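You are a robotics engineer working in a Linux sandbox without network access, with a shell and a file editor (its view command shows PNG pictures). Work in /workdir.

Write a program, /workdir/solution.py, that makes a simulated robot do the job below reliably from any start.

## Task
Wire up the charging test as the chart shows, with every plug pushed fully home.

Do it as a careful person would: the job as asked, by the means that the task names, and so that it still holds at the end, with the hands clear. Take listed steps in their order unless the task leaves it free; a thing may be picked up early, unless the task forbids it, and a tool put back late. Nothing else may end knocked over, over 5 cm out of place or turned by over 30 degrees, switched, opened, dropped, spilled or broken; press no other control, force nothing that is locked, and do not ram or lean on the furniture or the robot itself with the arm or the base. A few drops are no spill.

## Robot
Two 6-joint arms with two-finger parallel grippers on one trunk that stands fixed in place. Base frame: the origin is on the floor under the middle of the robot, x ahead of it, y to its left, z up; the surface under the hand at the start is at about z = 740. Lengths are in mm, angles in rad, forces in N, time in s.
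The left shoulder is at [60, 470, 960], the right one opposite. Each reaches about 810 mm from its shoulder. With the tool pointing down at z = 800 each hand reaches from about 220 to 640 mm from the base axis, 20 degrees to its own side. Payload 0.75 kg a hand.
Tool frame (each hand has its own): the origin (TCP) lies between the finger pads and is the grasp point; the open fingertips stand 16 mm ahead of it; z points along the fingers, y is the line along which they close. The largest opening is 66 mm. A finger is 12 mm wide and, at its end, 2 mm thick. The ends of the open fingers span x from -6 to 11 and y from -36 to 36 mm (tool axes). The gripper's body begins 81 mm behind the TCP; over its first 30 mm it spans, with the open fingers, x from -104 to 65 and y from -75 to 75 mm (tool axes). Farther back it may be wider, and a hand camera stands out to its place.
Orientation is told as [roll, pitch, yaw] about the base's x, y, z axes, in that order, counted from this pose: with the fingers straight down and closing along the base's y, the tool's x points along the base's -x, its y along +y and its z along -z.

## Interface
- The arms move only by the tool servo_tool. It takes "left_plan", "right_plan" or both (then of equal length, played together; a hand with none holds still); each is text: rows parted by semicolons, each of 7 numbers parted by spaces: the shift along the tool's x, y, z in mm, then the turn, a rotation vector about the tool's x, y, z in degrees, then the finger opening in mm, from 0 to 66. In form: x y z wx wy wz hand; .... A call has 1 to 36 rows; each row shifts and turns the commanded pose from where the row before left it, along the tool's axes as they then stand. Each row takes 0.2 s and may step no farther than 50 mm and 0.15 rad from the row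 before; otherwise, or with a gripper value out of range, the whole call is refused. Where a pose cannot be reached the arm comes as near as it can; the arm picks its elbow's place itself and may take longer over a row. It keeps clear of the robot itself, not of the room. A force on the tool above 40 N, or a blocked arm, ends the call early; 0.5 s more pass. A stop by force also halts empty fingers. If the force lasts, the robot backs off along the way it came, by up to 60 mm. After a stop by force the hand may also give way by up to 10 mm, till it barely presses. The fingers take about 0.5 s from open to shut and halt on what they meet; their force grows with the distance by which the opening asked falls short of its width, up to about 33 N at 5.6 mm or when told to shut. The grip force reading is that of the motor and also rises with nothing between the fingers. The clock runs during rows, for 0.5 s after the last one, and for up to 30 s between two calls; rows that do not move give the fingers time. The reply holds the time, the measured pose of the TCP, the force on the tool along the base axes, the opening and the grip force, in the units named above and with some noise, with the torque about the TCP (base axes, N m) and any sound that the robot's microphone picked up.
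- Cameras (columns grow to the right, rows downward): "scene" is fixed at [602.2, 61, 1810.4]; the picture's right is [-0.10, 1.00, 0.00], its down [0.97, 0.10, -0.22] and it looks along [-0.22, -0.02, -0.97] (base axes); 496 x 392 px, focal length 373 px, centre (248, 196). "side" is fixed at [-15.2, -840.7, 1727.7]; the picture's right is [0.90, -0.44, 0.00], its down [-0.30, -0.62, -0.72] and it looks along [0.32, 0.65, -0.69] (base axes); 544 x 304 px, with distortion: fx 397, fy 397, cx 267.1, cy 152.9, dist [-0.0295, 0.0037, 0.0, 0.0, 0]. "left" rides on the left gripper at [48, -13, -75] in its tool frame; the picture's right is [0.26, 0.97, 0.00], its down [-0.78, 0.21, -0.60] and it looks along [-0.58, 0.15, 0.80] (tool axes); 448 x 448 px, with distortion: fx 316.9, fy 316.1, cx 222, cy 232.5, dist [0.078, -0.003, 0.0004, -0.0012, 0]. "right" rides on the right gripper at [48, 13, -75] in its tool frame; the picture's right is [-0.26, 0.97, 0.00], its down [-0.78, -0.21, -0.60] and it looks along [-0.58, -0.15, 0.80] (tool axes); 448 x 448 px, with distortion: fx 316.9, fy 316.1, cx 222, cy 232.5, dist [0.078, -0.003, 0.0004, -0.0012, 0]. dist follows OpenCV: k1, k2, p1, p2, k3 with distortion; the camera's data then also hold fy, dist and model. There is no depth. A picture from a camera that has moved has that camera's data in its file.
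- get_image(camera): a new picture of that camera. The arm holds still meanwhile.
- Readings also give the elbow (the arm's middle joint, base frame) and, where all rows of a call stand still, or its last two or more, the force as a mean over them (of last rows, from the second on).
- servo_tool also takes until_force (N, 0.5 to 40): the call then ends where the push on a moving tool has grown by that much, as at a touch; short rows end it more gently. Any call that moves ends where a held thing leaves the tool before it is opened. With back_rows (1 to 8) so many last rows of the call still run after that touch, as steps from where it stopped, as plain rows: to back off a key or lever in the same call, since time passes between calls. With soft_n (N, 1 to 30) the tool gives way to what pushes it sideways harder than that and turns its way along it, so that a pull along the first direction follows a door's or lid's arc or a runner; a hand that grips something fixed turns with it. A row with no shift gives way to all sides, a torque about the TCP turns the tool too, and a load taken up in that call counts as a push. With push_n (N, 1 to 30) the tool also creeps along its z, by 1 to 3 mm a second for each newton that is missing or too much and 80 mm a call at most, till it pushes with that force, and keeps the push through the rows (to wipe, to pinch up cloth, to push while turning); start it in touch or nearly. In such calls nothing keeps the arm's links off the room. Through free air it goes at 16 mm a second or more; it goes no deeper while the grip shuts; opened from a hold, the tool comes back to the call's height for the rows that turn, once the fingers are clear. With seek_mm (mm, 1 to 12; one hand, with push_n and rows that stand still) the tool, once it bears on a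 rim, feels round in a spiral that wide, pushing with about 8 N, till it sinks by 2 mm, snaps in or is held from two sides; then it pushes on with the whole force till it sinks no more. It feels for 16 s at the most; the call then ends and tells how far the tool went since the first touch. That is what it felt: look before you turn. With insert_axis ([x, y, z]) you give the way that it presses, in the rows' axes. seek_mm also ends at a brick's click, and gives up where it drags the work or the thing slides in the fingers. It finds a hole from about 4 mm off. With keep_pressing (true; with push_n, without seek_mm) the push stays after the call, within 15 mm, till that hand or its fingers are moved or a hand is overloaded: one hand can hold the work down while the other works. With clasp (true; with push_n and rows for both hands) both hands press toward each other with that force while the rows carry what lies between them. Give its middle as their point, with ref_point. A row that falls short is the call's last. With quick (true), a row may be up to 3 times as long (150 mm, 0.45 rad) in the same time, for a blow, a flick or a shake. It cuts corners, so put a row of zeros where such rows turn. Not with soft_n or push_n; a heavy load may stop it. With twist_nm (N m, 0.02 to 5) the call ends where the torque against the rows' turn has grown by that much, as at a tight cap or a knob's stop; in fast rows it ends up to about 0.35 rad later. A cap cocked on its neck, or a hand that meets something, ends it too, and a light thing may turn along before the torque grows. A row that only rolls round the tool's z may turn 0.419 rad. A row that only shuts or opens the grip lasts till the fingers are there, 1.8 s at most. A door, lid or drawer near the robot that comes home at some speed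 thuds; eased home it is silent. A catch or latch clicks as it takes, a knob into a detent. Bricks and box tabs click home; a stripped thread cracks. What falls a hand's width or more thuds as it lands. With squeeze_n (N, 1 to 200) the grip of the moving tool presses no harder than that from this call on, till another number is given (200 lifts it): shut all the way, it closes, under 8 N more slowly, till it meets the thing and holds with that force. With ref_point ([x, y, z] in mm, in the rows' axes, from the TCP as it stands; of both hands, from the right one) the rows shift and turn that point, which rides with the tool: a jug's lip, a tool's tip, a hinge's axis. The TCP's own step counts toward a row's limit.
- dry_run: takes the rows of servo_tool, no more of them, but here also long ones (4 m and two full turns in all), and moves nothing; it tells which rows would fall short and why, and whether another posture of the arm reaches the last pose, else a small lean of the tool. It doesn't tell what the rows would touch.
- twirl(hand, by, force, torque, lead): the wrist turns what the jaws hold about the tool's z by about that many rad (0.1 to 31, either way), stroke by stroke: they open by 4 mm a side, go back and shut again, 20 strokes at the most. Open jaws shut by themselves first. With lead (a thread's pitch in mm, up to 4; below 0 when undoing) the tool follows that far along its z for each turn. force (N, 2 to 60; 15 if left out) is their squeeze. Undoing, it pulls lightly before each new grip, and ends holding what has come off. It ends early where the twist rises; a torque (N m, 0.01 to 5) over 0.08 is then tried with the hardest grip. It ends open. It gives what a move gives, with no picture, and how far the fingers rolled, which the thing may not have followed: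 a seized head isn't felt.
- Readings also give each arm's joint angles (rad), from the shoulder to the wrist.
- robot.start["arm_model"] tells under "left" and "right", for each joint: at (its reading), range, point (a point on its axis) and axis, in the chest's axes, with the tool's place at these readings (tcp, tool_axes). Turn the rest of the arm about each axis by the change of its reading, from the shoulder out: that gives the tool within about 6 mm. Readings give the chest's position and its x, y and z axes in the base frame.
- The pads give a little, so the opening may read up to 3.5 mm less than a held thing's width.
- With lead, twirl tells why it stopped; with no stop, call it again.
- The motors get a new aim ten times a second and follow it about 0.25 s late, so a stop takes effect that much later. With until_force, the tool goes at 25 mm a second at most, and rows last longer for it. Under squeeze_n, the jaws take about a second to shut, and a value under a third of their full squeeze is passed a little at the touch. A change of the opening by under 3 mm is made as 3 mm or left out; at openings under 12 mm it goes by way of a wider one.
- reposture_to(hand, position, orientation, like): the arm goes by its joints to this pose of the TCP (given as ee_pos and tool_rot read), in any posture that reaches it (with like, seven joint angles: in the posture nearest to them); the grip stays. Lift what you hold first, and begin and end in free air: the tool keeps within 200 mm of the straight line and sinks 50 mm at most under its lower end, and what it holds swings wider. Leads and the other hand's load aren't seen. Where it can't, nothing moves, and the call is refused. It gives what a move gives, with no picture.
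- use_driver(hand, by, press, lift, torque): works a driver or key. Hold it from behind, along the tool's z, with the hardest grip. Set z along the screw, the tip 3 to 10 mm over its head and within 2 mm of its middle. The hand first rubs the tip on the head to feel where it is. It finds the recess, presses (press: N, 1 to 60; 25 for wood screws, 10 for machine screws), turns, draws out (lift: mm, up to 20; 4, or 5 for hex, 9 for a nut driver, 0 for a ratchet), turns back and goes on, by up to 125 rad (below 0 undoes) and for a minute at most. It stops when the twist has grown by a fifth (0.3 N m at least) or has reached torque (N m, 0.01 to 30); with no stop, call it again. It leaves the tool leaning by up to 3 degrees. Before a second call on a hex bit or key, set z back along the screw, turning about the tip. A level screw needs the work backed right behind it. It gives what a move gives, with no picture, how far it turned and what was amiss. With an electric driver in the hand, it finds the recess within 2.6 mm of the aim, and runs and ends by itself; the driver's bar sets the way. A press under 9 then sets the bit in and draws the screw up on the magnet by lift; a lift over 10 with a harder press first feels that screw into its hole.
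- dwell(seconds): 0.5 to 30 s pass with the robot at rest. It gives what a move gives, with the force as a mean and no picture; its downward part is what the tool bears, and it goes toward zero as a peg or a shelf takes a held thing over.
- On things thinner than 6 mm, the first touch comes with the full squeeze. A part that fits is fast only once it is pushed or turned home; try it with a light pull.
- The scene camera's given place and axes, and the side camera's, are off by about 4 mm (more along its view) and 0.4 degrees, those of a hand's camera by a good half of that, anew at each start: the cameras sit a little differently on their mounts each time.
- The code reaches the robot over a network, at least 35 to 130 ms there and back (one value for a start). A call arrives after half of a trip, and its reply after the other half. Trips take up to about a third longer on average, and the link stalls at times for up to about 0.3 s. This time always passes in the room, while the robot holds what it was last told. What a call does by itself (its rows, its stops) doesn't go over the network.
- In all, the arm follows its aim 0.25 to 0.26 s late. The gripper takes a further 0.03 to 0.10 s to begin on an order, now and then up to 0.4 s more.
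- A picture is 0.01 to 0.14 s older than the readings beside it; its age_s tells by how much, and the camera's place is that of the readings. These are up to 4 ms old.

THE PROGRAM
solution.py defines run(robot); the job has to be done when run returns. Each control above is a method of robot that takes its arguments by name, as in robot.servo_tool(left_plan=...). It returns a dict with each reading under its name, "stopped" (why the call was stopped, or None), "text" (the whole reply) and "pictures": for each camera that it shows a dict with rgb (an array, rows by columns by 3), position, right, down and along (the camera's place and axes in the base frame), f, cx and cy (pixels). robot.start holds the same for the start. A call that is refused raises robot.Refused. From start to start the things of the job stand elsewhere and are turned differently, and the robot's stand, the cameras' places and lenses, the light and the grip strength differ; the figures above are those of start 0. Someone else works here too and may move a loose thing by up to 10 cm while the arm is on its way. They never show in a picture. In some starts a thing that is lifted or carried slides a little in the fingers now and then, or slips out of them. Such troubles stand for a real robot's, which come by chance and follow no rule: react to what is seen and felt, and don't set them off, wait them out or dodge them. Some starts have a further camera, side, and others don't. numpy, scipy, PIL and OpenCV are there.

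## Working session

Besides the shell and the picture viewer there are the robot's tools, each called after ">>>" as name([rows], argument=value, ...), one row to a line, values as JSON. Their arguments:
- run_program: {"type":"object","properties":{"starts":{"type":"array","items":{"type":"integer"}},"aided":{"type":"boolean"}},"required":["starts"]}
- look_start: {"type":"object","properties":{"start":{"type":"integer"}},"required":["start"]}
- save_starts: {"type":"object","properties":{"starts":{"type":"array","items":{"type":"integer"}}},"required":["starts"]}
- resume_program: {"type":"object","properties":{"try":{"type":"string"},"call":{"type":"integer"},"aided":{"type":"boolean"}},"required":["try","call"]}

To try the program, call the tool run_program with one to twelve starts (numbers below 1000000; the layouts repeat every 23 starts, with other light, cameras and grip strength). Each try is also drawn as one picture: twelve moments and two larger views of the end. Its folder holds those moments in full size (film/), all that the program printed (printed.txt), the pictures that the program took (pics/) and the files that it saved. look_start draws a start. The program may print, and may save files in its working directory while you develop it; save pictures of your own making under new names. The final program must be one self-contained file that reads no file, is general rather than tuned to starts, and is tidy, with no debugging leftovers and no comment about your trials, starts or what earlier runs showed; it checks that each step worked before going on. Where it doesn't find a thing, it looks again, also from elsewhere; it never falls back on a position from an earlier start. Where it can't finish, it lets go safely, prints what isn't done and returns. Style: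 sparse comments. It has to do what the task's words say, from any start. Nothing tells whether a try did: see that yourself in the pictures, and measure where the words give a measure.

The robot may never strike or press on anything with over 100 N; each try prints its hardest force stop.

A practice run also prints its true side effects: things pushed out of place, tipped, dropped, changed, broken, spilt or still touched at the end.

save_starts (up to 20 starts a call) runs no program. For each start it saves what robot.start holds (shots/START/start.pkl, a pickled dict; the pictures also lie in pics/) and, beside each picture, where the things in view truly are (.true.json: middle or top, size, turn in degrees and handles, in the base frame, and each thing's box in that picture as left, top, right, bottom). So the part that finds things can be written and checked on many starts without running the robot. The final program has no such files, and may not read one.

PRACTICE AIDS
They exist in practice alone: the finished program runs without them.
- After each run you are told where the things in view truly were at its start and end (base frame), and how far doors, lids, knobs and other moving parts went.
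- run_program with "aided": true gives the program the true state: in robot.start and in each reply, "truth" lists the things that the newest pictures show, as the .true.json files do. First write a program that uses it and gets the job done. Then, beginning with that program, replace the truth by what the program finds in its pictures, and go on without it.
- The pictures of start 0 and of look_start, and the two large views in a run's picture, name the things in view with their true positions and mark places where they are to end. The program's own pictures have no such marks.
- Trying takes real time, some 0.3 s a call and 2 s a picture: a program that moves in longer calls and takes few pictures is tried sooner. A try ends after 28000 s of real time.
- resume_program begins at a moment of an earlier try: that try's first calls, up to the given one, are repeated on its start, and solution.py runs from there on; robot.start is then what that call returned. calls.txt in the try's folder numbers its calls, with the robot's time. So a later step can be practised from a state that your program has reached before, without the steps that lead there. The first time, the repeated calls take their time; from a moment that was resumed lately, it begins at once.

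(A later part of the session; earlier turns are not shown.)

```bash
cd /workdir; cat src/a_base.py src/b_view.py
```

```text
"""Wires up the charging test with two soft arms, guided by the hand cameras.

Lengths are in mm. Poses are (position, rotation matrix) in the bench frame: the origin lies on the
bench top under the front faces of the devices, x points into the sockets, y to the left, z up.
"""
import collections
import functools
import itertools
import math

import cv2
import numpy as np
from scipy.spatial.transform import Rotation

HANDS = ("left", "right")
EX, EY, EZ = np.eye(3)
TOOL_DOWN = np.diag([-1.0, 1.0, -1.0])


class Trouble(Exception):
    """A step did not work and may be tried again."""


# ---------------------------------------------------------------- geometry

def rod(v):
    return cv2.Rodrigues(np.array(v, float))[0]


def unrod(R):
    return Rotation.from_matrix(R).as_rotvec()


def norm(v):
    return np.linalg.norm(v, axis=-1)


def unit(v):
    return v / np.maximum(norm(v), 1e-9)[..., None]


def wrap(a):
    return (a + math.pi) % (2 * math.pi) - math.pi


def turn(yaw):
    return rod(EZ * yaw)


def heading(R):
    return math.atan2(R[1, 0], R[0, 0])


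def nearest_rotation(M):
    u, _, v = np.linalg.svd(np.array(M, float))
    return u @ v


def chain(a, b):
    return a[0] + a[1] @ b[0], a[1] @ b[1]


def inverse(a):
    return -a[1].T @ a[0], a[1].T


def shifted(a, d):
    return a[0] + d, a[1]


def at_height(a, z):
    return np.r_[a[0][:2], z], a[1]


def backed(a, distance):
    return a[0] - a[1][:, 2] * distance, a[1]


def placed(points, a):
    return points @ a[1].T + a[0]


def nudged(a, d):
    return a[0] + d[:3], rod(d[3:]) @ a[1]


def gap(a, b):
    """The shift and turn that take pose b to pose a."""
    return np.r_[a[0] - b[0], unrod(a[1] @ b[1].T)]


def lean(tilt, yaw=0.0):
    """Tool orientation with the fingers leaning forward by tilt degrees."""
    return turn(yaw) @ rod(-EY * math.radians(tilt)) @ TOOL_DOWN


def spread(mm, deg):
    return np.r_[np.broadcast_to(mm, 3), np.radians(np.broadcast_to(deg, 3))]


def pairs(*v):
    return np.array(v, float).reshape(-1, 2)


def oval(a, b, ra, rb, n=12, first=0, last=360):
    t = np.radians(np.linspace(first, last, n, endpoint=abs(last - first) < 360))
    return np.c_[a + ra * np.cos(t), b + rb * np.sin(t)]


def oblong(a, b, ra, rb):
    return pairs(a - ra, b - rb, a + ra, b - rb, a + ra, b + rb, a - ra, b + rb)


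# ---------------------------------------------------------------- the equipment

SOCKET_Z = 36.0
PHONES = {"red": 255.0, "green": 163.0, "yellow": -318.0}
# name: plug that fits, y, number of the phone (0 for the screwed-down boxes)
SOCKETS = {
    "HUB 1": ("wide", 80.0, 0), "HUB 2": ("wide", 40.0, 0), "HUB 3": ("wide", 0.05, 0),
    "HUB IN": ("round", -39.9, 0), "SUPPLY OUT": ("round", -119.85, 0),
    "METER IN": ("narrow", -197.8, 0), "METER OUT": ("wide", -237.85, 0),
    "RED phone": ("narrow", 255.0, 1), "GREEN phone": ("narrow", 163.0, 2), "YELLOW phone": ("narrow", -318.0, 3),
}
# the first socket of a link takes the end that is on the left while the lead lies untwisted
CHART = [("HUB 1", "GREEN phone"), ("HUB 2", "RED phone"), ("HUB 3", "METER IN"),
         ("METER OUT", "YELLOW phone"), ("HUB IN", "SUPPLY OUT")]
LINKS = {socket: link for link in CHART for socket in link}
# kind: half sizes of the body, radii of its long and end edges, length of the metal nose
PLUGS = {"wide": (np.array([15.0, 8.5, 4.5]), (2.3, 0.6), 9.0),
         "narrow": (np.array([13.5, 6.5, 4.0]), (2.0, 0.5), 7.0),
         "round": (np.array([15.0, 5.5, 5.5]), (3.6, 1.2), 10.0)}
# depth, y, half width, height
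BOXES = [(84, 20, 82, 50), (120, -120, 37, 60), (84, -218, 42, 50)] + [(155, y, 38, 41) for y in PHONES.values()]
SOLIDS = np.array([[[1.0, y - w, -1], [d, y + w, h - 0.8]] for d, y, w, h in BOXES])
# silhouette of a finger in the tool frame; y counts from its gripping face
FINGER = np.array([[14.77, 15.97, -16.5], [8.24, 2.06, 15.67], [8.24, -0.03, 15.67],
                   [-1.44, -0.15, 15.42], [-13.55, 3.25, -17.96]])
PINCH = np.array([3.4, 0.0, 15.55])

DARK = -np.ones(3) / 3
HUE = {"red": np.array([1, -0.5, -0.5]), "green": np.array([-0.6, 1, -0.4]),
       "yellow": np.array([0.6, 0.4, -1]), "blue": np.array([-0.8, -0.2, 1])}
# advance and outlines of the printed characters, 141 units high
GLYPHS = {
    "1": (114, [pairs(13, 0, 108, 0, 108, 21, 76, 21, 76, 141, 49, 141, 14, 118, 14, 96, 48, 117, 48, 21, 13, 21)]),
    "2": (114, [pairs(7, 0, 106, 0, 106, 23, 40, 23, 49, 35, 90, 71, 103, 96, 100, 123, 82, 140, 56, 143, 27, 136,
                      8, 103, 37, 101, 43, 116, 57, 121, 71, 116, 75, 102, 69, 87, 23, 43, 7, 20)]),
    "3": (114, [pairs(5, 38, 20, 8, 56, -2, 93, 8, 107, 39, 98, 61, 73, 72, 95, 84, 103, 106, 90, 133, 56, 143,
                      22, 133, 7, 104, 35, 102, 41, 116, 55, 121, 70, 116, 74, 102, 68, 88, 41, 83, 41, 60,
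                      71, 55, 78, 41, 72, 25, 56, 20, 41, 26, 33, 41)]),
    "I": (57, [pairs(14, 0, 43, 0, 43, 141, 14, 141)]),
    "N": (148, [pairs(14, 0, 40, 0, 39, 107, 100, 0, 134, 0, 134, 141, 108, 141, 109, 33, 47, 141, 14, 141)]),
    "O": (159, [oval(80, 70.5, 72.5, 74, 14), oval(80, 70.5, 42, 50.5)[::-1]]),
    "U": (148, [np.r_[oval(74, 54, 62, 57, 7, 180, 360), pairs(135, 141, 106, 141),
                      oval(74, 54, 32, 33, 5, 360, 180), pairs(42, 141, 12, 141)]]),
    "T": (125, [pairs(48, 0, 77, 0, 77, 118, 123, 118, 123, 141, 2, 141, 2, 118, 48, 118)]),
}


def word(text, middle, base, height, width):
    at, out = -sum(GLYPHS[c][0] for c in text) / 2, []
    for c in text:
        out += [(g + [at, 0]) * [width / 141, height / 141] + [middle, base] for g in GLYPHS[c][1]]
        at += GLYPHS[c][0]
    return out


class Landmarks:
    """Points along the printed and coloured edges of the devices, with the colour step across each."""

    def __init__(self):
        self.rows = []
        light = np.array([0.7, 0.3, 0])
        mouths = {"wide": (6.75, 2.94), "narrow": (4.59, 1.6)}
        for kind, y, part in SOCKETS.values():
            z = SOCKET_Z - (0.2 if part else 0)
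            mouth = oval(-y, z, 3.37, 3.37) if kind == "round" else oblong(-y, z, *mouths[kind])
            self.front([mouth], DARK, part, x=0.25 if part else 0, weight=2)
        for name in ("1", "2", "3", "IN"):
            y = SOCKETS["HUB " + name][1]
            self.front(word(name, -y - 0.21, 12.4, 11.62, 11.8), DARK)
            self.top(word(name, -y - 0.3, 6.64, 15.41, 15.61), 50, DARK)
        self.front(word("OUT", 119.7, 12.7, 11.04, 10.92), DARK)
        self.top(word("OUT", 119.83, 8.91, 11.08, 10.83), 60.05, DARK)
        self.top([oblong(119.83, 58.65, 25.28, 15.63)], 60.05, -DARK)
        self.top([oblong(217.81, 41.74, 28.39, 11.34)], 50.05, -DARK)
        self.front(word("IN", 197.78, 12.3, 11.79, 11.79) + word("OUT", 237.73, 12.67, 11.07, 10.9), light)
        self.top(word("IN", 197.77, 6.13, 16.27, 15.78) + word("OUT", 237.85, 8.58, 11.66, 10.87), 50.05, light)
        self.front([pairs(179, 0, 204, 0), pairs(232, 0, 257, 0)], HUE["blue"], weight=0.5)
        for part, (colour, y) in enumerate(PHONES.items(), 1):
            self.front([pairs(-y - 36, 0, -y + 36, 0)], DARK, x=2.92, weight=0.5)
            self.front([pairs(-y - 26, 29.62, -y + 26, 29.62)], HUE[colour], part, x=0.25, weight=0.5)
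            self.top([oblong(-y, 73.71, 30.72, 64.85)], 42.88, -HUE[colour], part, weight=0.5)
            self.top([oblong(-y, 44.32, 22.23, 13.5)], 43.1, -DARK, part)
        rows = np.array(self.rows)
        self.point, self.tangent, self.facing, self.step = np.split(rows[:, :12], 4, axis=1)
        self.part, self.weight = rows[:, 12].astype(int), rows[:, 13]

    def front(self, shapes, step, part=0, x=0.0, weight=1.0):
        for g in shapes:
            self.add(np.c_[np.full(len(g), x), -g[:, 0], g[:, 1]], [*-EX, *step, part, weight])

    def top(self, shapes, z, step, part=0, weight=1.0):
        for g in shapes:
            self.add(np.c_[g[:, 1], -g[:, 0], np.full(len(g), z)], [*EZ, *step, part, weight])

    def add(self, corners, tail):
        for a, b in zip(corners, corners[1:] if len(corners) == 2 else np.roll(corners, -1, 0)):
            length = norm(b - a)
            count = int(min(max(2, round(length / 1.6) - 1), length ** 0.62 + 1))
            for u in np.linspace(1 / length, 1 - 1 / length, count) if length > 2.6 else [0.5]:
                self.rows.append([*(a + u * (b - a)), *((b - a) / length), *tail])

    def placed(self, phones):
        """Points and tangents with each phone shifted and turned in its cradle."""
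        point, tangent = self.point.copy(), self.tangent.copy()
        for part, (y, (dx, dy, yaw)) in enumerate(zip(PHONES.values(), phones), 1):
            i, R = self.part == part, turn(yaw)
            point[i] = (point[i] - EY * y) @ R.T + [dx, y + dy, 0]
            tangent[i] = tangent[i] @ R.T
        return point, tangent


MARKS = Landmarks()


# ---------------------------------------------------------------- pictures

class View:
    """One picture with the pose of its camera (axes: right, down, along)."""

    def __init__(self, picture):
        self.rgb = np.ascontiguousarray(picture["rgb"])
        self.soft = cv2.GaussianBlur(self.rgb.astype(np.float32), (0, 0), 0.7)
        self.focal = np.array([picture["f"], picture.get("fy", picture["f"])])
        self.centre = np.array([picture["cx"], picture["cy"]]) - 0.5
        self.dist = np.array(picture.get("dist", np.zeros(5)), float)
        axes = np.array([picture["right"], picture["down"], picture["along"]]).T
        self.pose = self.given = np.array(picture["position"], float), nearest_rotation(axes)
        self.size = np.array(self.rgb.shape[1::-1])
        self.free = np.ones(self.rgb.shape[:2], np.uint8)

    def pixels(self, local):
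        depth = np.maximum(local[..., 2], 1e-3)
        x, y = local[..., 0] / depth, local[..., 1] / depth
        k1, k2, p1, p2 = self.dist[:4]
        r = np.minimum(x * x + y * y, 2.5)
        k = 1 + k1 * r + k2 * r * r
        bent = [x * k + 2 * p1 * x * y + p2 * (r + 2 * x * x), y * k + p1 * (r + 2 * y * y) + 2 * p2 * x * y]
        return np.clip(np.stack(bent, -1) * self.focal + self.centre, -1e4, 1e4)

    def project(self, points):
        return self.pixels((points - self.pose[0]) @ self.pose[1])

    def slopes(self, points):
        """Pixels per mm that each point moves: points by picture axes by space axes."""
        here = self.project(points)
        return np.stack([(self.project(points + 0.05 * a) - here) / 0.05 for a in np.eye(3)], -1)

    def shows(self, uv):
        ok = (uv > 3).all(-1) & (uv < self.size - 4).all(-1)
        i = np.where(ok[..., None], uv, 0).round().astype(int)
        return ok & (self.free[i[..., 1], i[..., 0]] > 0)

    def sample(self, uv, image):
        uv = uv.astype(np.float32)
        return cv2.remap(image, uv[..., 0], uv[..., 1], cv2.INTER_LINEAR, borderMode=cv2.BORDER_REPLICATE)

    def edges(self, points, tangents):
        uv = self.project(points)
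        return uv, unit(self.project(points + 0.2 * tangents) - uv)[:, ::-1] * [1, -1]

    def cover(self, points, margin):
        """Marks the part of the picture behind a convex solid as unusable."""
        hull = cv2.convexHull(self.project(points).round().astype(np.int32))
        cv2.fillConvexPoly(self.free, hull, 0)
        cv2.polylines(self.free, [hull], True, 0, 2 * margin + 1)

    def seek(self, uv, normals, steps, reach, image=None):
        """Offset along each normal to the best matching edge, and a weight from that edge's contrast."""
        along = np.arange(-reach - 1, reach + 1.01, 0.5)
        grid = uv[:, None] + normals[:, None] * along[None, :, None]
        side = (normals[:, ::-1] * [1, -1])[:, None]
        values = sum(self.sample(grid + side * a, self.soft if image is None else image) for a in (-0.8, 0, 0.8)) / 3
        rise = np.einsum("nkc,nc->nk", values[:, 2:] - values[:, :-2], steps)
        rise /= 25 + values.max((1, 2))[:, None]
        along, mid = along[2:-2], rise[:, 1:-1]
        peak = (mid >= rise[:, 2:]) & (mid > rise[:, :-2])
        score = np.where(peak, np.minimum(mid, 0.12 + 0.2 * mid) * np.exp(-0.5 * (along / (0.7 * reach + 0.5)) ** 2), -1)
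        i, row = score.argmax(1), np.arange(len(uv))
        a, b, c = rise[row, i], rise[row, i + 1], rise[row, i + 2]
        offset = along[i] + 0.25 * np.clip((a - c) / np.minimum(a - 2 * b + c, -1e-6), -1, 1)
        return offset, np.where(score.max(1) > 0, np.clip((b - 0.02) / 0.06, 0, 1), 0)

    def gradients(self, image=None):
        image = cv2.GaussianBlur(self.soft if image is None else image, (0, 0), 1.0)
        level = 8 * (cv2.dilate(image.max(2), np.ones((7, 7))) + 25)[..., None]
        gx, gy = cv2.Sobel(image, -1, 1, 0) / level, cv2.Sobel(image, -1, 0, 1) / level
        gain = self.free / (0.03 + np.sqrt((gx * gx + gy * gy).max(2)))
        return cv2.GaussianBlur(np.concatenate([gx, gy], 2) * gain[..., None], (0, 0), 0.8)

    def slide(self, uv, normals, steps, reach, rolls=(0,), zooms=(1,), image=None):
        """The edge points after the shift, roll and zoom that match the picture best."""
        pad, middle, stride = reach + 60, uv.mean(0), 2 if reach > 12 else 1
        field = np.pad(self.gradients(image), ((pad, pad), (pad, pad), (0, 0)))
        some = np.linspace(0, len(uv) - 1, min(len(uv), 300)).astype(int)
        weights = np.c_[normals[:, :1] * steps, normals[:, 1:] * steps][some].astype(np.float32)
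        best = (-np.inf, uv)
        for roll, zoom in itertools.product(rolls, zooms):
            moved = (uv - middle) @ turn(roll)[:2, :2].T * zoom + middle
            cells = np.clip(moved[some].round().astype(int), -50, self.size + 50) + pad
            total = sum(field[y - reach:y + reach + 1:stride, x - reach:x + reach + 1:stride] @ w
                        for (x, y), w in zip(cells, weights))
            at = np.unravel_index(total.argmax(), total.shape)
            if total[at] > best[0]:
                best = total[at], moved + np.array(at[::-1]) * stride - reach
        return best[1]


def hidden(points, eye, solids=SOLIDS):
    ray = eye - points
    ray = np.where(np.abs(ray) < 1e-6, 1e-6, ray)[:, None]
    a, b = (solids[None, :, 0] - points[:, None]) / ray, (solids[None, :, 1] - points[:, None]) / ray
    enter, leave = np.minimum(a, b).max(2), np.maximum(a, b).min(2)
    return ((enter < leave) & (enter > 0) & (enter < 1)).any(1)


def within(points, solids, margin):
    points = points[:, None]
    return ((points > solids[:, 0] - margin) & (points < solids[:, 1] + margin)).all(2).any(1)


def robust(weights, errors, reach):
    return weights / (1 + (errors / (0.25 * reach)) ** 2) ** 1.5


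def fit_pose(view, outline, pose, doubt, reaches, image=None, noise=0.7):
    """Moves a rigid thing till its outline lies on the picture's edges.

    outline(pose) gives points, tangents and colour steps; doubt is the covariance of the given pose.
    Returns the pose, its covariance and the share of the outline that was found.
    """
    first, prior = pose, np.linalg.inv(doubt)
    for reach in reaches:
        points, tangents, steps = outline(pose)
        uv, normals = view.edges(points, tangents)
        ok = view.shows(uv)
        if ok.sum() < 6:
            return first, doubt, 0.0
        offset, weight = view.seek(uv[ok], normals[ok], steps[ok], reach, image)
        pull = np.einsum("nk,nkj->nj", normals[ok], view.slopes(points[ok]))
        J, error = np.c_[pull, np.cross(points[ok] - pose[0], pull)], offset
        for _ in range(4):
            w = robust(weight, error, reach + 1) / noise ** 2
            H = J.T @ (J * w[:, None]) + prior
            d = np.linalg.solve(H, J.T @ (w * offset) - prior @ gap(pose, first))
            error = offset - J @ d
        pose = nudged(pose, d)
    return pose, np.linalg.inv(H), float(((np.abs(error) < 1.0) & (weight > 0.2)).mean())


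def finger_outline(width):
    points, tangents = [], []
    for side in (1, -1):
        corners = (FINGER + EY * width / 2) * [1, side, 1]
        for a, b, count in ((0, 1, 14), (2, 3, 8), (3, 4, 14)):
            points += [corners[a] + u * (corners[b] - corners[a]) for u in np.linspace(0.15, 0.85, count)]
            tangents += [unit(corners[b] - corners[a]) * side] * count
    return np.array(points), np.array(tangents)


def finger_solids(width):
    whole = np.r_[FINGER[1:4], [[19.5, 26, -40], [-22, 5.5, -42], [-22, 26, -42], [22, 5, -40]]]
    return [(whole + EY * width / 2) * [1, side, 1] for side in (1, -1)]


def find_mount(view, mount, width):
    """The hand camera's pose in the tool frame, from where it sees the fingers."""
    points, tangents = finger_outline(width)
    steps = np.tile(DARK, (len(points), 1))
    view.pose = mount
    uv, normals = view.edges(points, tangents)
    goal = view.slide(uv, normals, steps, 40, zooms=np.arange(0.88, 1.13, 0.015))
    shift = np.zeros(3)
    for _ in range(3):
        error = goal - view.project(points + shift)
        shift += np.linalg.lstsq(view.slopes(points + shift).reshape(-1, 3), error.ravel(), rcond=None)[0]
    pose, _, share = fit_pose(view, lambda p: ((points - PINCH) @ p[1].T + p[0], tangents @ p[1].T, steps),
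                              (PINCH + shift, np.eye(3)), np.diag(spread(3, 0.25) ** 2), (5, 3, 2, 2))
    return chain(shifted(inverse(pose), PINCH), mount), share


def orange(image):
    return np.minimum(image[..., 0] - image[..., 1], 1.3 * (image[..., 1] - image[..., 2]))


def plug_corners(kind, pose, grow=0.0):
    signs = np.array(list(itertools.product((-1, 1), repeat=3)))
    return (signs * (PLUGS[kind][0] + grow)) @ pose[1].T + pose[0]


def plug_outline(view, kind, pose):
    """Points along the silhouette of a plug's body, with tangents such that the normals point inward."""
    half, radii, _ = PLUGS[kind]
    eye, points, tangents = (view.pose[0] - pose[0]) @ pose[1], [], []
    for axis, sa, sb in itertools.product(range(3), (-1, 1), (-1, 1)):
        a, b, t, radius = (axis + 1) % 3, (axis + 2) % 3, np.eye(3)[axis], radii[axis > 0]
        core, span = half - radius, half[axis] - (radii[0] if axis else 1.5)
        if (sa * eye[a] > core[a]) != (sb * eye[b] > core[b]):
            p = core * (sa * np.eye(3)[a] + sb * np.eye(3)[b])
            t = t * np.sign(np.cross(p - eye, t) @ p)
            for u in np.linspace(-span, span, (16, 14, 4)[axis]):
                points.append(p + radius * unit(np.cross(p - eye, t)) + u * t)
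                tangents.append(t)
    points, tangents = np.array(points), np.array(tangents)
    stub = np.array([[[-half[0] - 8, -3.6, -3.6], [-half[0] - 0.1, 3.6, 3.6]], [[-half[0] - 30, -3, -5], [-half[0] - 8, 3, 2]]])
    ok = ~hidden(points, eye, stub)
    return points[ok] @ pose[1].T + pose[0], tangents[ok] @ pose[1].T


def fit_plug(view, kind, pose, doubt, reaches, search=0):
    image = -view.soft.mean(2, keepdims=True) if kind == "round" else np.clip(orange(view.soft), 0, None)[..., None]
    image = np.dstack([image, view.soft.max(2), view.soft.max(2)])

    def outline(pose):
        points, tangents = plug_outline(view, kind, pose)
        return points, tangents, np.tile(EX, (len(points), 1))

    if search:
        points, tangents, steps = outline(pose)
        uv, normals = view.edges(points, tangents)
        goal = view.slide(uv, normals, steps, search, rolls=np.radians([-12, -6, 0, 6, 12]), image=image)
        J = view.slopes(points)
        J = np.concatenate([J, np.cross((points - pose[0])[:, None], J)], 2).reshape(-1, 6)
        pose = nudged(pose, np.linalg.solve(J.T @ J / 10 + np.linalg.inv(doubt), J.T @ (goal - uv).ravel() / 10))
    return fit_pose(view, outline, pose, doubt, reaches, image)
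```

```bash
cd /workdir; cat src/c_arm.py
```

```text
# ---------------------------------------------------------------- the robot

BENCH_Z, DECK_X, CRUISE, OPEN = 740.0, 170.0, 135.0, 66.0
BODY = np.array(list(itertools.product(np.linspace(-104, 65, 7), np.linspace(-75, 75, 9), (-81, -111))))
FINGER_HULL = np.array([a + (b - a) * u for solid in finger_solids(0.4)
                        for a, b in itertools.combinations(solid, 2) for u in (0, 0.25, 0.5, 0.75)])


def raised(pose):
    return at_height(pose, max(pose[0][2], CRUISE))


class Linkage:
    """Kinematics of one arm in the base frame: two links and a ball wrist."""
    JOINTS = [0, 1, 3, 4, 5, 6]

    def __init__(self, model, chest):
        at, points, axes, self.limits = (np.array(model[k])[self.JOINTS] for k in ("at", "point", "axis", "range"))
        self.shoulder, self.spin = chest + points[1], np.sign(axes[0, 2])
        self.axes = np.array([self.spin * EZ, EY, EY, self.spin * EZ, EY, self.spin * EZ])
        self.links = np.zeros((6, 3))
        self.links[1] = (points[2] - points[1]) @ turn(self.spin * at[0]) @ rod(EY * at[1]) * [1, 0, 1]
        self.links[[2, 4], 2] = norm(points[4] - points[2]), norm(model["tcp"] - points[4])

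    def unfold(self, q):
        p, R, points, axes = self.shoulder, np.eye(3), [], []
        for axis, link, angle in zip(self.axes, self.links, q):
            points.append(p)
            axes.append(R @ axis)
            R = R @ rod(axis * angle)
            p = p + R @ link
        return (p, R), np.array(points), np.array(axes)

    def forward(self, q):
        return self.unfold(q)[0]

    def levers(self, q):
        pose, points, axes = self.unfold(q)
        return np.cross(axes, pose[0] - points)

    def weight(self, q):
        """A measure of the torque that the arm's own weight puts on each joint."""
        (_, R), points, axes = self.unfold(q)
        masses = np.array([points[1:3].mean(0), points[[2, 4]].mean(0), points[4] + 80 * R[:, 2]])
        borne = np.arange(3) >= np.array([0, 0, 1, 2, 2, 2])[:, None]
        return (np.cross(axes[:, None], masses - points[:, None])[..., 2] * borne) @ [1, 1, 1.5] / 1000

    def postures(self, pose):
        """The joint angles that reach the pose, with the wrist bent either way."""
        upper, fore, hand = norm(self.links[[1, 2, 4]])
        w = pose[0] - hand * pose[1][:, 2] - self.shoulder
        bend = math.atan2(self.links[1, 0], self.links[1, 2])
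        elbow = math.acos(np.clip((w @ w - upper ** 2 - fore ** 2) / (2 * upper * fore), -1, 1))
        swing = math.atan2(w[1], w[0])
        dip = math.atan2(norm(w[:2]), w[2]) - math.atan2(fore * math.sin(elbow), upper + fore * math.cos(elbow))
        M = (turn(swing) @ rod(EY * (dip + elbow))).T @ pose[1]
        q = np.array([swing, dip - bend, elbow + bend, math.atan2(M[1, 2], M[0, 2]),
                      math.acos(np.clip(M[2, 2], -1, 1)), math.atan2(M[2, 1], -M[2, 0])])
        q[[0, 3, 5]] *= self.spin
        return [q, wrap(q * [1, 1, 1, 1, -1, 1] + [0, 0, 0, math.pi, 0, math.pi])]

    def room(self, q):
        """How far a posture is from joint limits, a stretched elbow and a straight wrist."""
        return min((q - self.limits[:, 0]).min(), (self.limits[:, 1] - q).min(), q[2] - 0.35, abs(q[4]) - 0.04)


class Arm:
    """Moves one arm along true poses, leading each joint by its friction."""
    # per joint: sag by weight, friction without and by weight, and the scatter of where it stops
    SAG, PLAY, LOADED, SCATTER = np.array([[0, 17.8, 17.7, 79, 35, 0], [4.7, 2.6, 5.5, 3, 1.4, 5.9],
                                           [0, 9.4, 6.2, 5, 23, 0], [3.8, 2.8, 5.2, 9.4, 3.4, 10.7]]) / 1000
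    STIFFNESS = np.array([80.0, 225.0, 225.0, 47.0, 78.0, 10.0])

    def __init__(self, cell, name, start):
        self.cell, self.name, self.side = cell, name, 1 if name == "left" else -1
        self.links, self.q = Linkage(start["arm_model"][name], np.array(start["chest position"])), np.zeros(6)
        self.read(start)
        self.opening = min(self.width, OPEN)
        self.restart()
        self.mount = chain(inverse(self.links.forward(self.q)), View(start["pictures"][name]).given)

    def read(self, reply):
        get = lambda key: np.array(reply[f"{self.name}_{key}"], float)
        pose = get("ee_pos"), Rotation.from_euler("xyz", get("tool_rot")).as_matrix() @ TOOL_DOWN
        angles = get("joint angles")[Linkage.JOINTS]
        before, self.q = self.q, min(self.links.postures(pose), key=lambda q: norm(q - angles))
        self.width, self.force = float(get("width")), get("contact_force")
        return np.abs(self.q - before).max()

    def restart(self, aim=None):
        """Takes up the robot's commanded posture: the given one, or else the one it has sagged from."""
        self.aim = self.q + self.SAG * self.links.weight(self.q) if aim is None else aim
        self.load, self.bias, self.doubt = np.zeros(6), np.zeros(6), np.full(6, 0.008 if aim is None else 0.0015) ** 2

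    def friction(self, q):
        """The middle and half the width of the band in which a joint's aim may lie without moving it."""
        weight = self.links.weight(q)
        return q + self.bias + self.SAG * weight, self.PLAY + self.LOADED * np.abs(weight)

    def pose(self):
        return self.cell.belief.tool(self, self.q)

    def postures(self, pose):
        return self.cell.belief.postures(self, pose)

    def line(self, poses, step=35.0, q=None):
        """Joint angles along straight lines through the poses."""
        q = self.q if q is None else q
        here, path = self.cell.belief.tool(self, q), []
        for pose in poses:
            d = gap(pose, here)
            count = max(1, math.ceil(max(norm(d[:3]) / step, norm(d[3:]) / 0.11)))
            for i in range(1, count + 1):
                options = [q + wrap(p - q) for p in self.postures(nudged(here, d * i / count))]
                q = min(options, key=lambda p: norm(p - q))
                path.append(q)
            here = pose
        return path

    def ease(self, poses, q=None):
        """The least room that the joints have on the straight way through the poses."""
        return min(map(self.links.room, self.line(poses, 25.0, q)))

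    def move(self, *poses, step=35.0, rest=0, push=0.0, ramp=0, learn=True):
        """Follows the poses. Over ramp more rows the tool builds up a push in N along x, or first drops it."""
        start, path = self.q, self.line(poses, step)
        load = self.links.levers(path[-1]) @ self.cell.belief.bench()[1][:, 0] * push / self.STIFFNESS / 1000
        middle, play = self.friction(start)
        last, lead, way, aims = start, np.clip((self.aim - self.load - middle) / play, -1, 1), np.zeros(6), []
        loads = list(np.linspace(self.load, load, ramp + 1)[1:])
        rows = [(q, self.load) for q in path] + [(path[-1], a) for a in loads] if push else \
            [(start, a) for a in loads] + [(q, load) for q in path]
        for q, extra in rows:
            moving = np.abs(q - last) > 0.0003
            way, last = np.where(moving, np.sign(q - last), way), np.where(moving, q, last)
            middle, play = self.friction(q)
            aims.append(middle + play * np.where(way, way, lead) + extra)
        free, self.load = learn and not (push or self.load.any()), rows[-1][1]
        reply = self.send(aims, rest)
        if free and not reply["stopped"] and norm(self.force) < 14:
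            self.learn(way, self.q - start)
        return reply

    def learn(self, way, travel):
        """Follows the lasting part of what the joints fall short by."""
        middle, play = self.friction(self.q)
        error = self.aim - middle - way * play
        telling = (way * travel > 0.001) | (way * error > 0)
        self.doubt += 0.002 ** 2 * min(np.abs(travel).max() + 0.05, 1)
        self.doubt += telling * np.maximum(error ** 2 - 9 * (self.doubt + self.SCATTER ** 2), 0)
        gain = telling * self.doubt / (self.doubt + self.SCATTER ** 2)
        self.bias, self.doubt = self.bias + gain * error, self.doubt * (1 - gain)

    def send(self, aims, rest=0):
        """Plays joint aims as rows of tool steps."""
        here, rows = self.links.forward(self.aim), []
        for aim in aims:
            goal = self.links.forward(aim)
            d = gap(goal, here)
            count = max(1, math.ceil(max(norm(d[:3]) / 48, norm(d[3:]) / 0.14)))
            for i in range(count):
                R = nudged(here, d * i / count)[1]
                rows.append([*(R.T @ d[:3] / count), *np.degrees(R.T @ d[3:] / count), self.opening])
            here, self.aim = goal, aim
        rows += [[0] * 6 + [self.opening]] * rest
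        for i in range(0, len(rows), 36):
            plan = "; ".join(" ".join(f"{v:.3f}" for v in row) for row in rows[i:i + 36])
            reply = self.cell.call("servo_tool", **{self.name + "_plan": plan})
            if reply["stopped"]:
                self.restart()
                break
        return reply

    def swing(self, q, splits=2):
        """Goes to a posture joint by joint through free air, in shorter hops if need be."""
        position, R = self.links.forward(q)
        try:
            reply = self.cell.call("reposture_to", hand=self.name, position=position.tolist(), like=np.insert(q, 2, 0).tolist(),
                                   orientation=Rotation.from_matrix(R @ TOOL_DOWN).as_euler("xyz").tolist())
            self.restart(None if reply["stopped"] else q)
        except self.cell.robot.Refused:
            log("REFUSED", splits, self.q, q)  #D
            if not splits:
                raise Trouble("the arm finds no way to change its posture")
            halfway = (self.q + q) / 2
            halfway[4] = math.copysign(max(abs(halfway[4]), 0.3), halfway[4])
            self.swing(halfway, splits - 1)
            self.swing(q, splits - 1)

    def travel(self, pose, q=None):
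        """Goes over everything on the bench to a pose, arriving in posture q."""
        way = [raised(self.pose()), raised(pose)]
        q = max(self.postures(way[1]), key=self.links.room) if q is None else q
        if self.ease(way) > 0.08 and norm(self.line(way)[-1] - q) < 0.2:
            return self.move(*way, pose, step=45, rest=1)
        if self.pose()[0][2] < CRUISE - 10:
            self.move(way[0])
        self.swing(q)
        return self.move(pose, rest=1)

    def park(self):
        pose = chain(inverse(self.cell.belief.bench()), (np.array([290, 400 * self.side, BENCH_Z + 220]), lean(0)))
        if norm(pose[0] - self.pose()[0]) > 40:
            self.opening = OPEN
            self.travel(pose, self.postures(pose)[0])

    def grip(self, opening):
        self.opening = opening
        return self.send([], 2)

    def settle(self, pose, point=PINCH, within=0.5, tries=5, axes=(1, 1, 1)):
        """Corrects the pose till the given point of the tool is close to its place."""
        for left in range(tries, -1, -1):
            here = self.pose()
            miss = norm((pose[0] + pose[1] @ point - here[0] - here[1] @ point) * axes)
            if (miss < within and norm(gap(pose, here)[3:]) < 0.025) or not left:
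                return miss
            self.move(pose)


class Belief:
    """Kalman filter for the bench, the phones, and each arm's joint offsets, camera mount and flex."""
    ROW, PHONE = slice(0, 4), slice(4, 13)
    OFFSET = {"left": slice(13, 19), "right": slice(31, 37)}
    MOUNT = {"left": slice(19, 25), "right": slice(37, 43)}
    FLEX = {"left": slice(25, 31), "right": slice(43, 49)}
    FLEXING = spread(0.45, 0.2)

    def __init__(self, row):
        arm = np.r_[np.radians([1.2, 0.8, 0.8, 3, 2, 3]), spread(0.3, 0.25), self.FLEXING]
        self.x = np.r_[row, np.zeros(45)]
        self.doubt = np.diag(np.r_[10, 10, 3, 0.02, np.tile([3, 1, 0.01], 3), arm, arm] ** 2)

    def bench(self, x=None):
        x = self.x if x is None else x
        return x[:3], turn(x[3])

    def phones(self):
        return self.x[self.PHONE].reshape(3, 3)

    def solids(self):
        solids = SOLIDS.copy()
        solids[3:, :, 0] += self.phones()[:, :1]
        return solids

    def socket(self, name):
        _, y, part = SOCKETS[name]
        dx, dy, yaw = self.phones()[part - 1] if part else np.zeros(3)
        return np.array([dx, y + dy, SOCKET_Z - (0.2 if part else 0)]), turn(yaw)

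    def tool(self, arm, q, x=None):
        x = self.x if x is None else x
        pose = nudged(arm.links.forward(q + x[self.OFFSET[arm.name]]), x[self.FLEX[arm.name]])
        return chain(inverse(self.bench(x)), pose)

    def postures(self, arm, pose):
        true = arm.links.postures(nudged(chain(self.bench(), pose), -self.x[self.FLEX[arm.name]]))
        return [q - self.x[self.OFFSET[arm.name]] for q in true]

    def mount(self, arm, x=None):
        return nudged(arm.mount, (self.x if x is None else x)[self.MOUNT[arm.name]])

    def camera(self, arm, x=None):
        return chain(self.tool(arm, arm.q, x), self.mount(arm, x))

    def travelled(self, arm, angle):
        """What a picture told about the arm's flex fades as the arm moves on."""
        i, keep = self.FLEX[arm.name], math.exp(-angle / 0.15)
        self.x[i] *= keep
        self.doubt[i] *= keep
        self.doubt[:, i] *= keep
        self.doubt[i, i] += np.diag(self.FLEXING ** 2) * (1 - keep ** 2)

    def loosen(self, part, sigma):
        i = 1 + 3 * part + np.arange(3)
        self.doubt[i, i] += np.square(sigma)

    def motion(self, view, arm):
        """How the camera's pose follows the state."""
        view.pose = self.camera(arm)
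        J = np.zeros((6, len(self.x)))
        for i in np.r_[self.ROW, self.OFFSET[arm.name], self.MOUNT[arm.name], self.FLEX[arm.name]]:
            J[:, i] = gap(self.camera(arm, self.x + np.eye(len(self.x))[i] * 1e-4), view.pose) / 1e-4
        return J

    def slopes(self, view, motion, points, parts):
        """How the pixels of landmarks follow the state: points by picture axes by state."""
        pull = view.slopes(points)
        J = np.concatenate([-pull, np.cross(pull, (points - view.pose[0])[:, None])], 2) @ motion
        for part, y in enumerate(PHONES.values(), 1):
            i, j = parts == part, 1 + 3 * part
            swing = np.cross(EZ, points[i] - EY * y - [*self.phones()[part - 1, :2], 0])
            J[i, :, j:j + 2] = pull[i, :, :2]
            J[i, :, j + 2] = np.einsum("nkj,nj->nk", pull[i], swing)
        return J

    def visible(self, view):
        points, tangents = MARKS.placed(self.phones())
        uv, normals = view.edges(points, tangents)
        ray = view.pose[0] - points
        ok = view.shows(uv) & ((unit(ray) * MARKS.facing).sum(1) > 0.12) & (-ray @ view.pose[1][:, 2] > 20)
        size = view.focal[0] / norm(ray)
        ok &= (size > 0.75) | (MARKS.part > 0) | (MARKS.weight < 1) | (MARKS.step.sum(1) > 0)
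        i = np.flatnonzero(ok)
        i = i[~hidden(points[i], view.pose[0], self.solids())]
        return i, points[i], uv[i], normals[i]

    def follow_phones(self, view):
        """Looks for each phone along its cradle; tells whether one has slid."""
        field, i, slid = view.gradients(), self.visible(view)[0], False
        points, tangents = MARKS.placed(self.phones())
        for part in (1, 2, 3):
            own = i[MARKS.part[i] == part]
            shifts, scores = np.arange(-45, 3, 0.5) - self.phones()[part - 1, 0], []
            if len(own) < 40:
                continue
            for shift in np.r_[0, shifts]:
                uv, normals = view.edges(points[own] + EX * shift, tangents[own])
                seen = [view.sample(uv[None], field[..., k:k + 3])[0] * normals[:, k // 3, None] for k in (0, 3)]
                scores.append((sum(seen) * MARKS.step[own]).sum(1) @ (np.abs(tangents[own, 1]) * view.shows(uv)))
            shift = shifts[np.argmax(scores[1:])]
            if abs(shift) > 1.5 and max(scores) > 1.3 * max(scores[0], 2):
                self.x[1 + 3 * part] += shift
                self.loosen(part, [1.5, 0.5, 0.005])
                log("PHONE", part, len(own), shift, scores[0], max(scores))  #D
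                slid = True
        return slid

    def absorb(self, view, arm):
        """Fits the landmarks to a picture; returns the share of them that was found."""
        first, prior = self.x.copy(), np.linalg.inv(self.doubt)
        motion = self.motion(view, arm)

        def update(J, error, weight):
            H = J.T @ (J * weight[:, None]) + prior
            return H, np.linalg.solve(H, J.T @ (weight * error) - prior @ (self.x - first))

        i, points, uv, normals = self.visible(view)
        if len(i) < 20:
            return 0.0
        J = self.slopes(view, motion, points, MARKS.part[i])
        blur = np.sqrt(np.median(np.einsum("nkj,nkj->nk", J @ self.doubt, J).max(1)))
        if blur > 3:
            wide = blur > 8
            goal = view.slide(uv, normals, MARKS.step[i], int(min(3 * blur + 8, 70)),
                              np.radians([-7.5, -5, -2.5, 0, 2.5, 5, 7.5] if wide else [0]),
                              (0.92, 0.96, 1, 1.04, 1.08) if wide else (1,))
            self.x = self.x + update(J.reshape(2 * len(i), -1), (goal - uv).ravel(), np.full(2 * len(i), 1 / len(i)))[1]
        share = 0.0
        for reach in (7, 5, 4, 3, 2, 2, 1.5) if blur > 3 else (4, 3, 2, 1.5):
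            motion = self.motion(view, arm)
            i, points, uv, normals = self.visible(view)
            if len(i) < 20:
                share = 0.0
                break
            offset, weight = view.seek(uv, normals, MARKS.step[i], reach)
            J = np.einsum("nk,nkj->nj", normals, self.slopes(view, motion, points, MARKS.part[i]))
            error, trust = offset, MARKS.weight[i] * weight * min(3, 250 / len(i))
            for _ in range(3):
                H, d = update(J, offset, robust(trust, error, reach))
                error = offset - J @ d
            self.x = self.x + d
            share = float(((np.abs(error) < 0.8) & (weight > 0.2)).mean())
        if share < 0.7: log("absorb", arm.name, "n", len(i), "blur %.1f share %.2f" % (blur, share))  #D
        if share > 0.45:
            self.doubt = np.linalg.inv(H)
        else:
            self.x = first
        view.pose = self.camera(arm)
        view.marks = i  #D
        return share


class Cell:
    """The robot with what is known about its surroundings."""

    def __init__(self, robot):
        self.robot, self.belief = robot, Belief([0, 0, BENCH_Z, 0])
        self.arms = {name: Arm(self, name, robot.start) for name in HANDS}
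        self.active, self.seated, self.snaps, self.pops = None, set(), 0, 0

    def call(self, tool, **arguments):
        reply = getattr(self.robot, tool)(**arguments)
        if "left_ee_pos" in reply:
            for arm in self.arms.values():
                self.belief.travelled(arm, arm.read(reply))
        heard = " ".join(line for line in reply["text"].splitlines() if line.startswith("heard"))
        self.snaps += "snap" in heard
        self.pops += "pop" in heard
        record(self, tool, arguments, reply)  #D
        return reply

    def picture(self, camera):
        return View(self.call("get_image", camera=camera)["pictures"][camera])

    def frame(self, arm, view):
        """Gives a hand's picture its pose and hides the fingers."""
        view.pose = self.belief.mount(arm)
        for solid in finger_solids(arm.width):
            view.cover(solid, 4)
        view.pose = self.belief.camera(arm)
        return view

    def absorb(self, view, arm):
        """Refines the calibration with a hand's picture, if it shows the devices."""
        share = self.belief.absorb(view, arm)
        if share > 0.45 and self.belief.follow_phones(view):
            share = self.belief.absorb(view, arm)
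        return share

    def look(self, arm):
        view = self.frame(arm, self.picture(arm.name))
        self.absorb(view, arm)
        return view

    def take_turn(self, arm):
        self.active = arm
        for other in self.arms.values():
            if other is not arm:
                other.park()

    def plug_in(self, socket):
        kind = SOCKETS[socket][0]
        return Plug(kind, chain(self.belief.socket(socket), (-EX * PLUGS[kind][0][0], np.eye(3))), socket=socket)

    def solids(self, without=None):
        """Boxes around the devices and the plugs that sit in them."""
        return np.array([*self.belief.solids(), *(self.plug_in(s).solid() for s in self.seated if s != without)])

    def clear(self, arm, pose, opening, without=None):
        """Whether the open hand keeps off the bench, the devices and the robot's deck."""
        fingers = placed(FINGER_HULL + np.sign(FINGER_HULL) * EY * opening / 2, pose)
        base, body = chain(self.belief.bench(), pose), placed(BODY, pose)
        wrist = backed(base, arm.links.links[4, 2])[0] - arm.links.shoulder
        return body[:, 2].min() > 5 and placed(BODY, base)[:, 0].min() > DECK_X and norm(wrist[:2]) > 150 and \
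            not within(np.r_[body, fingers], self.solids(without), 2.0).any()
```

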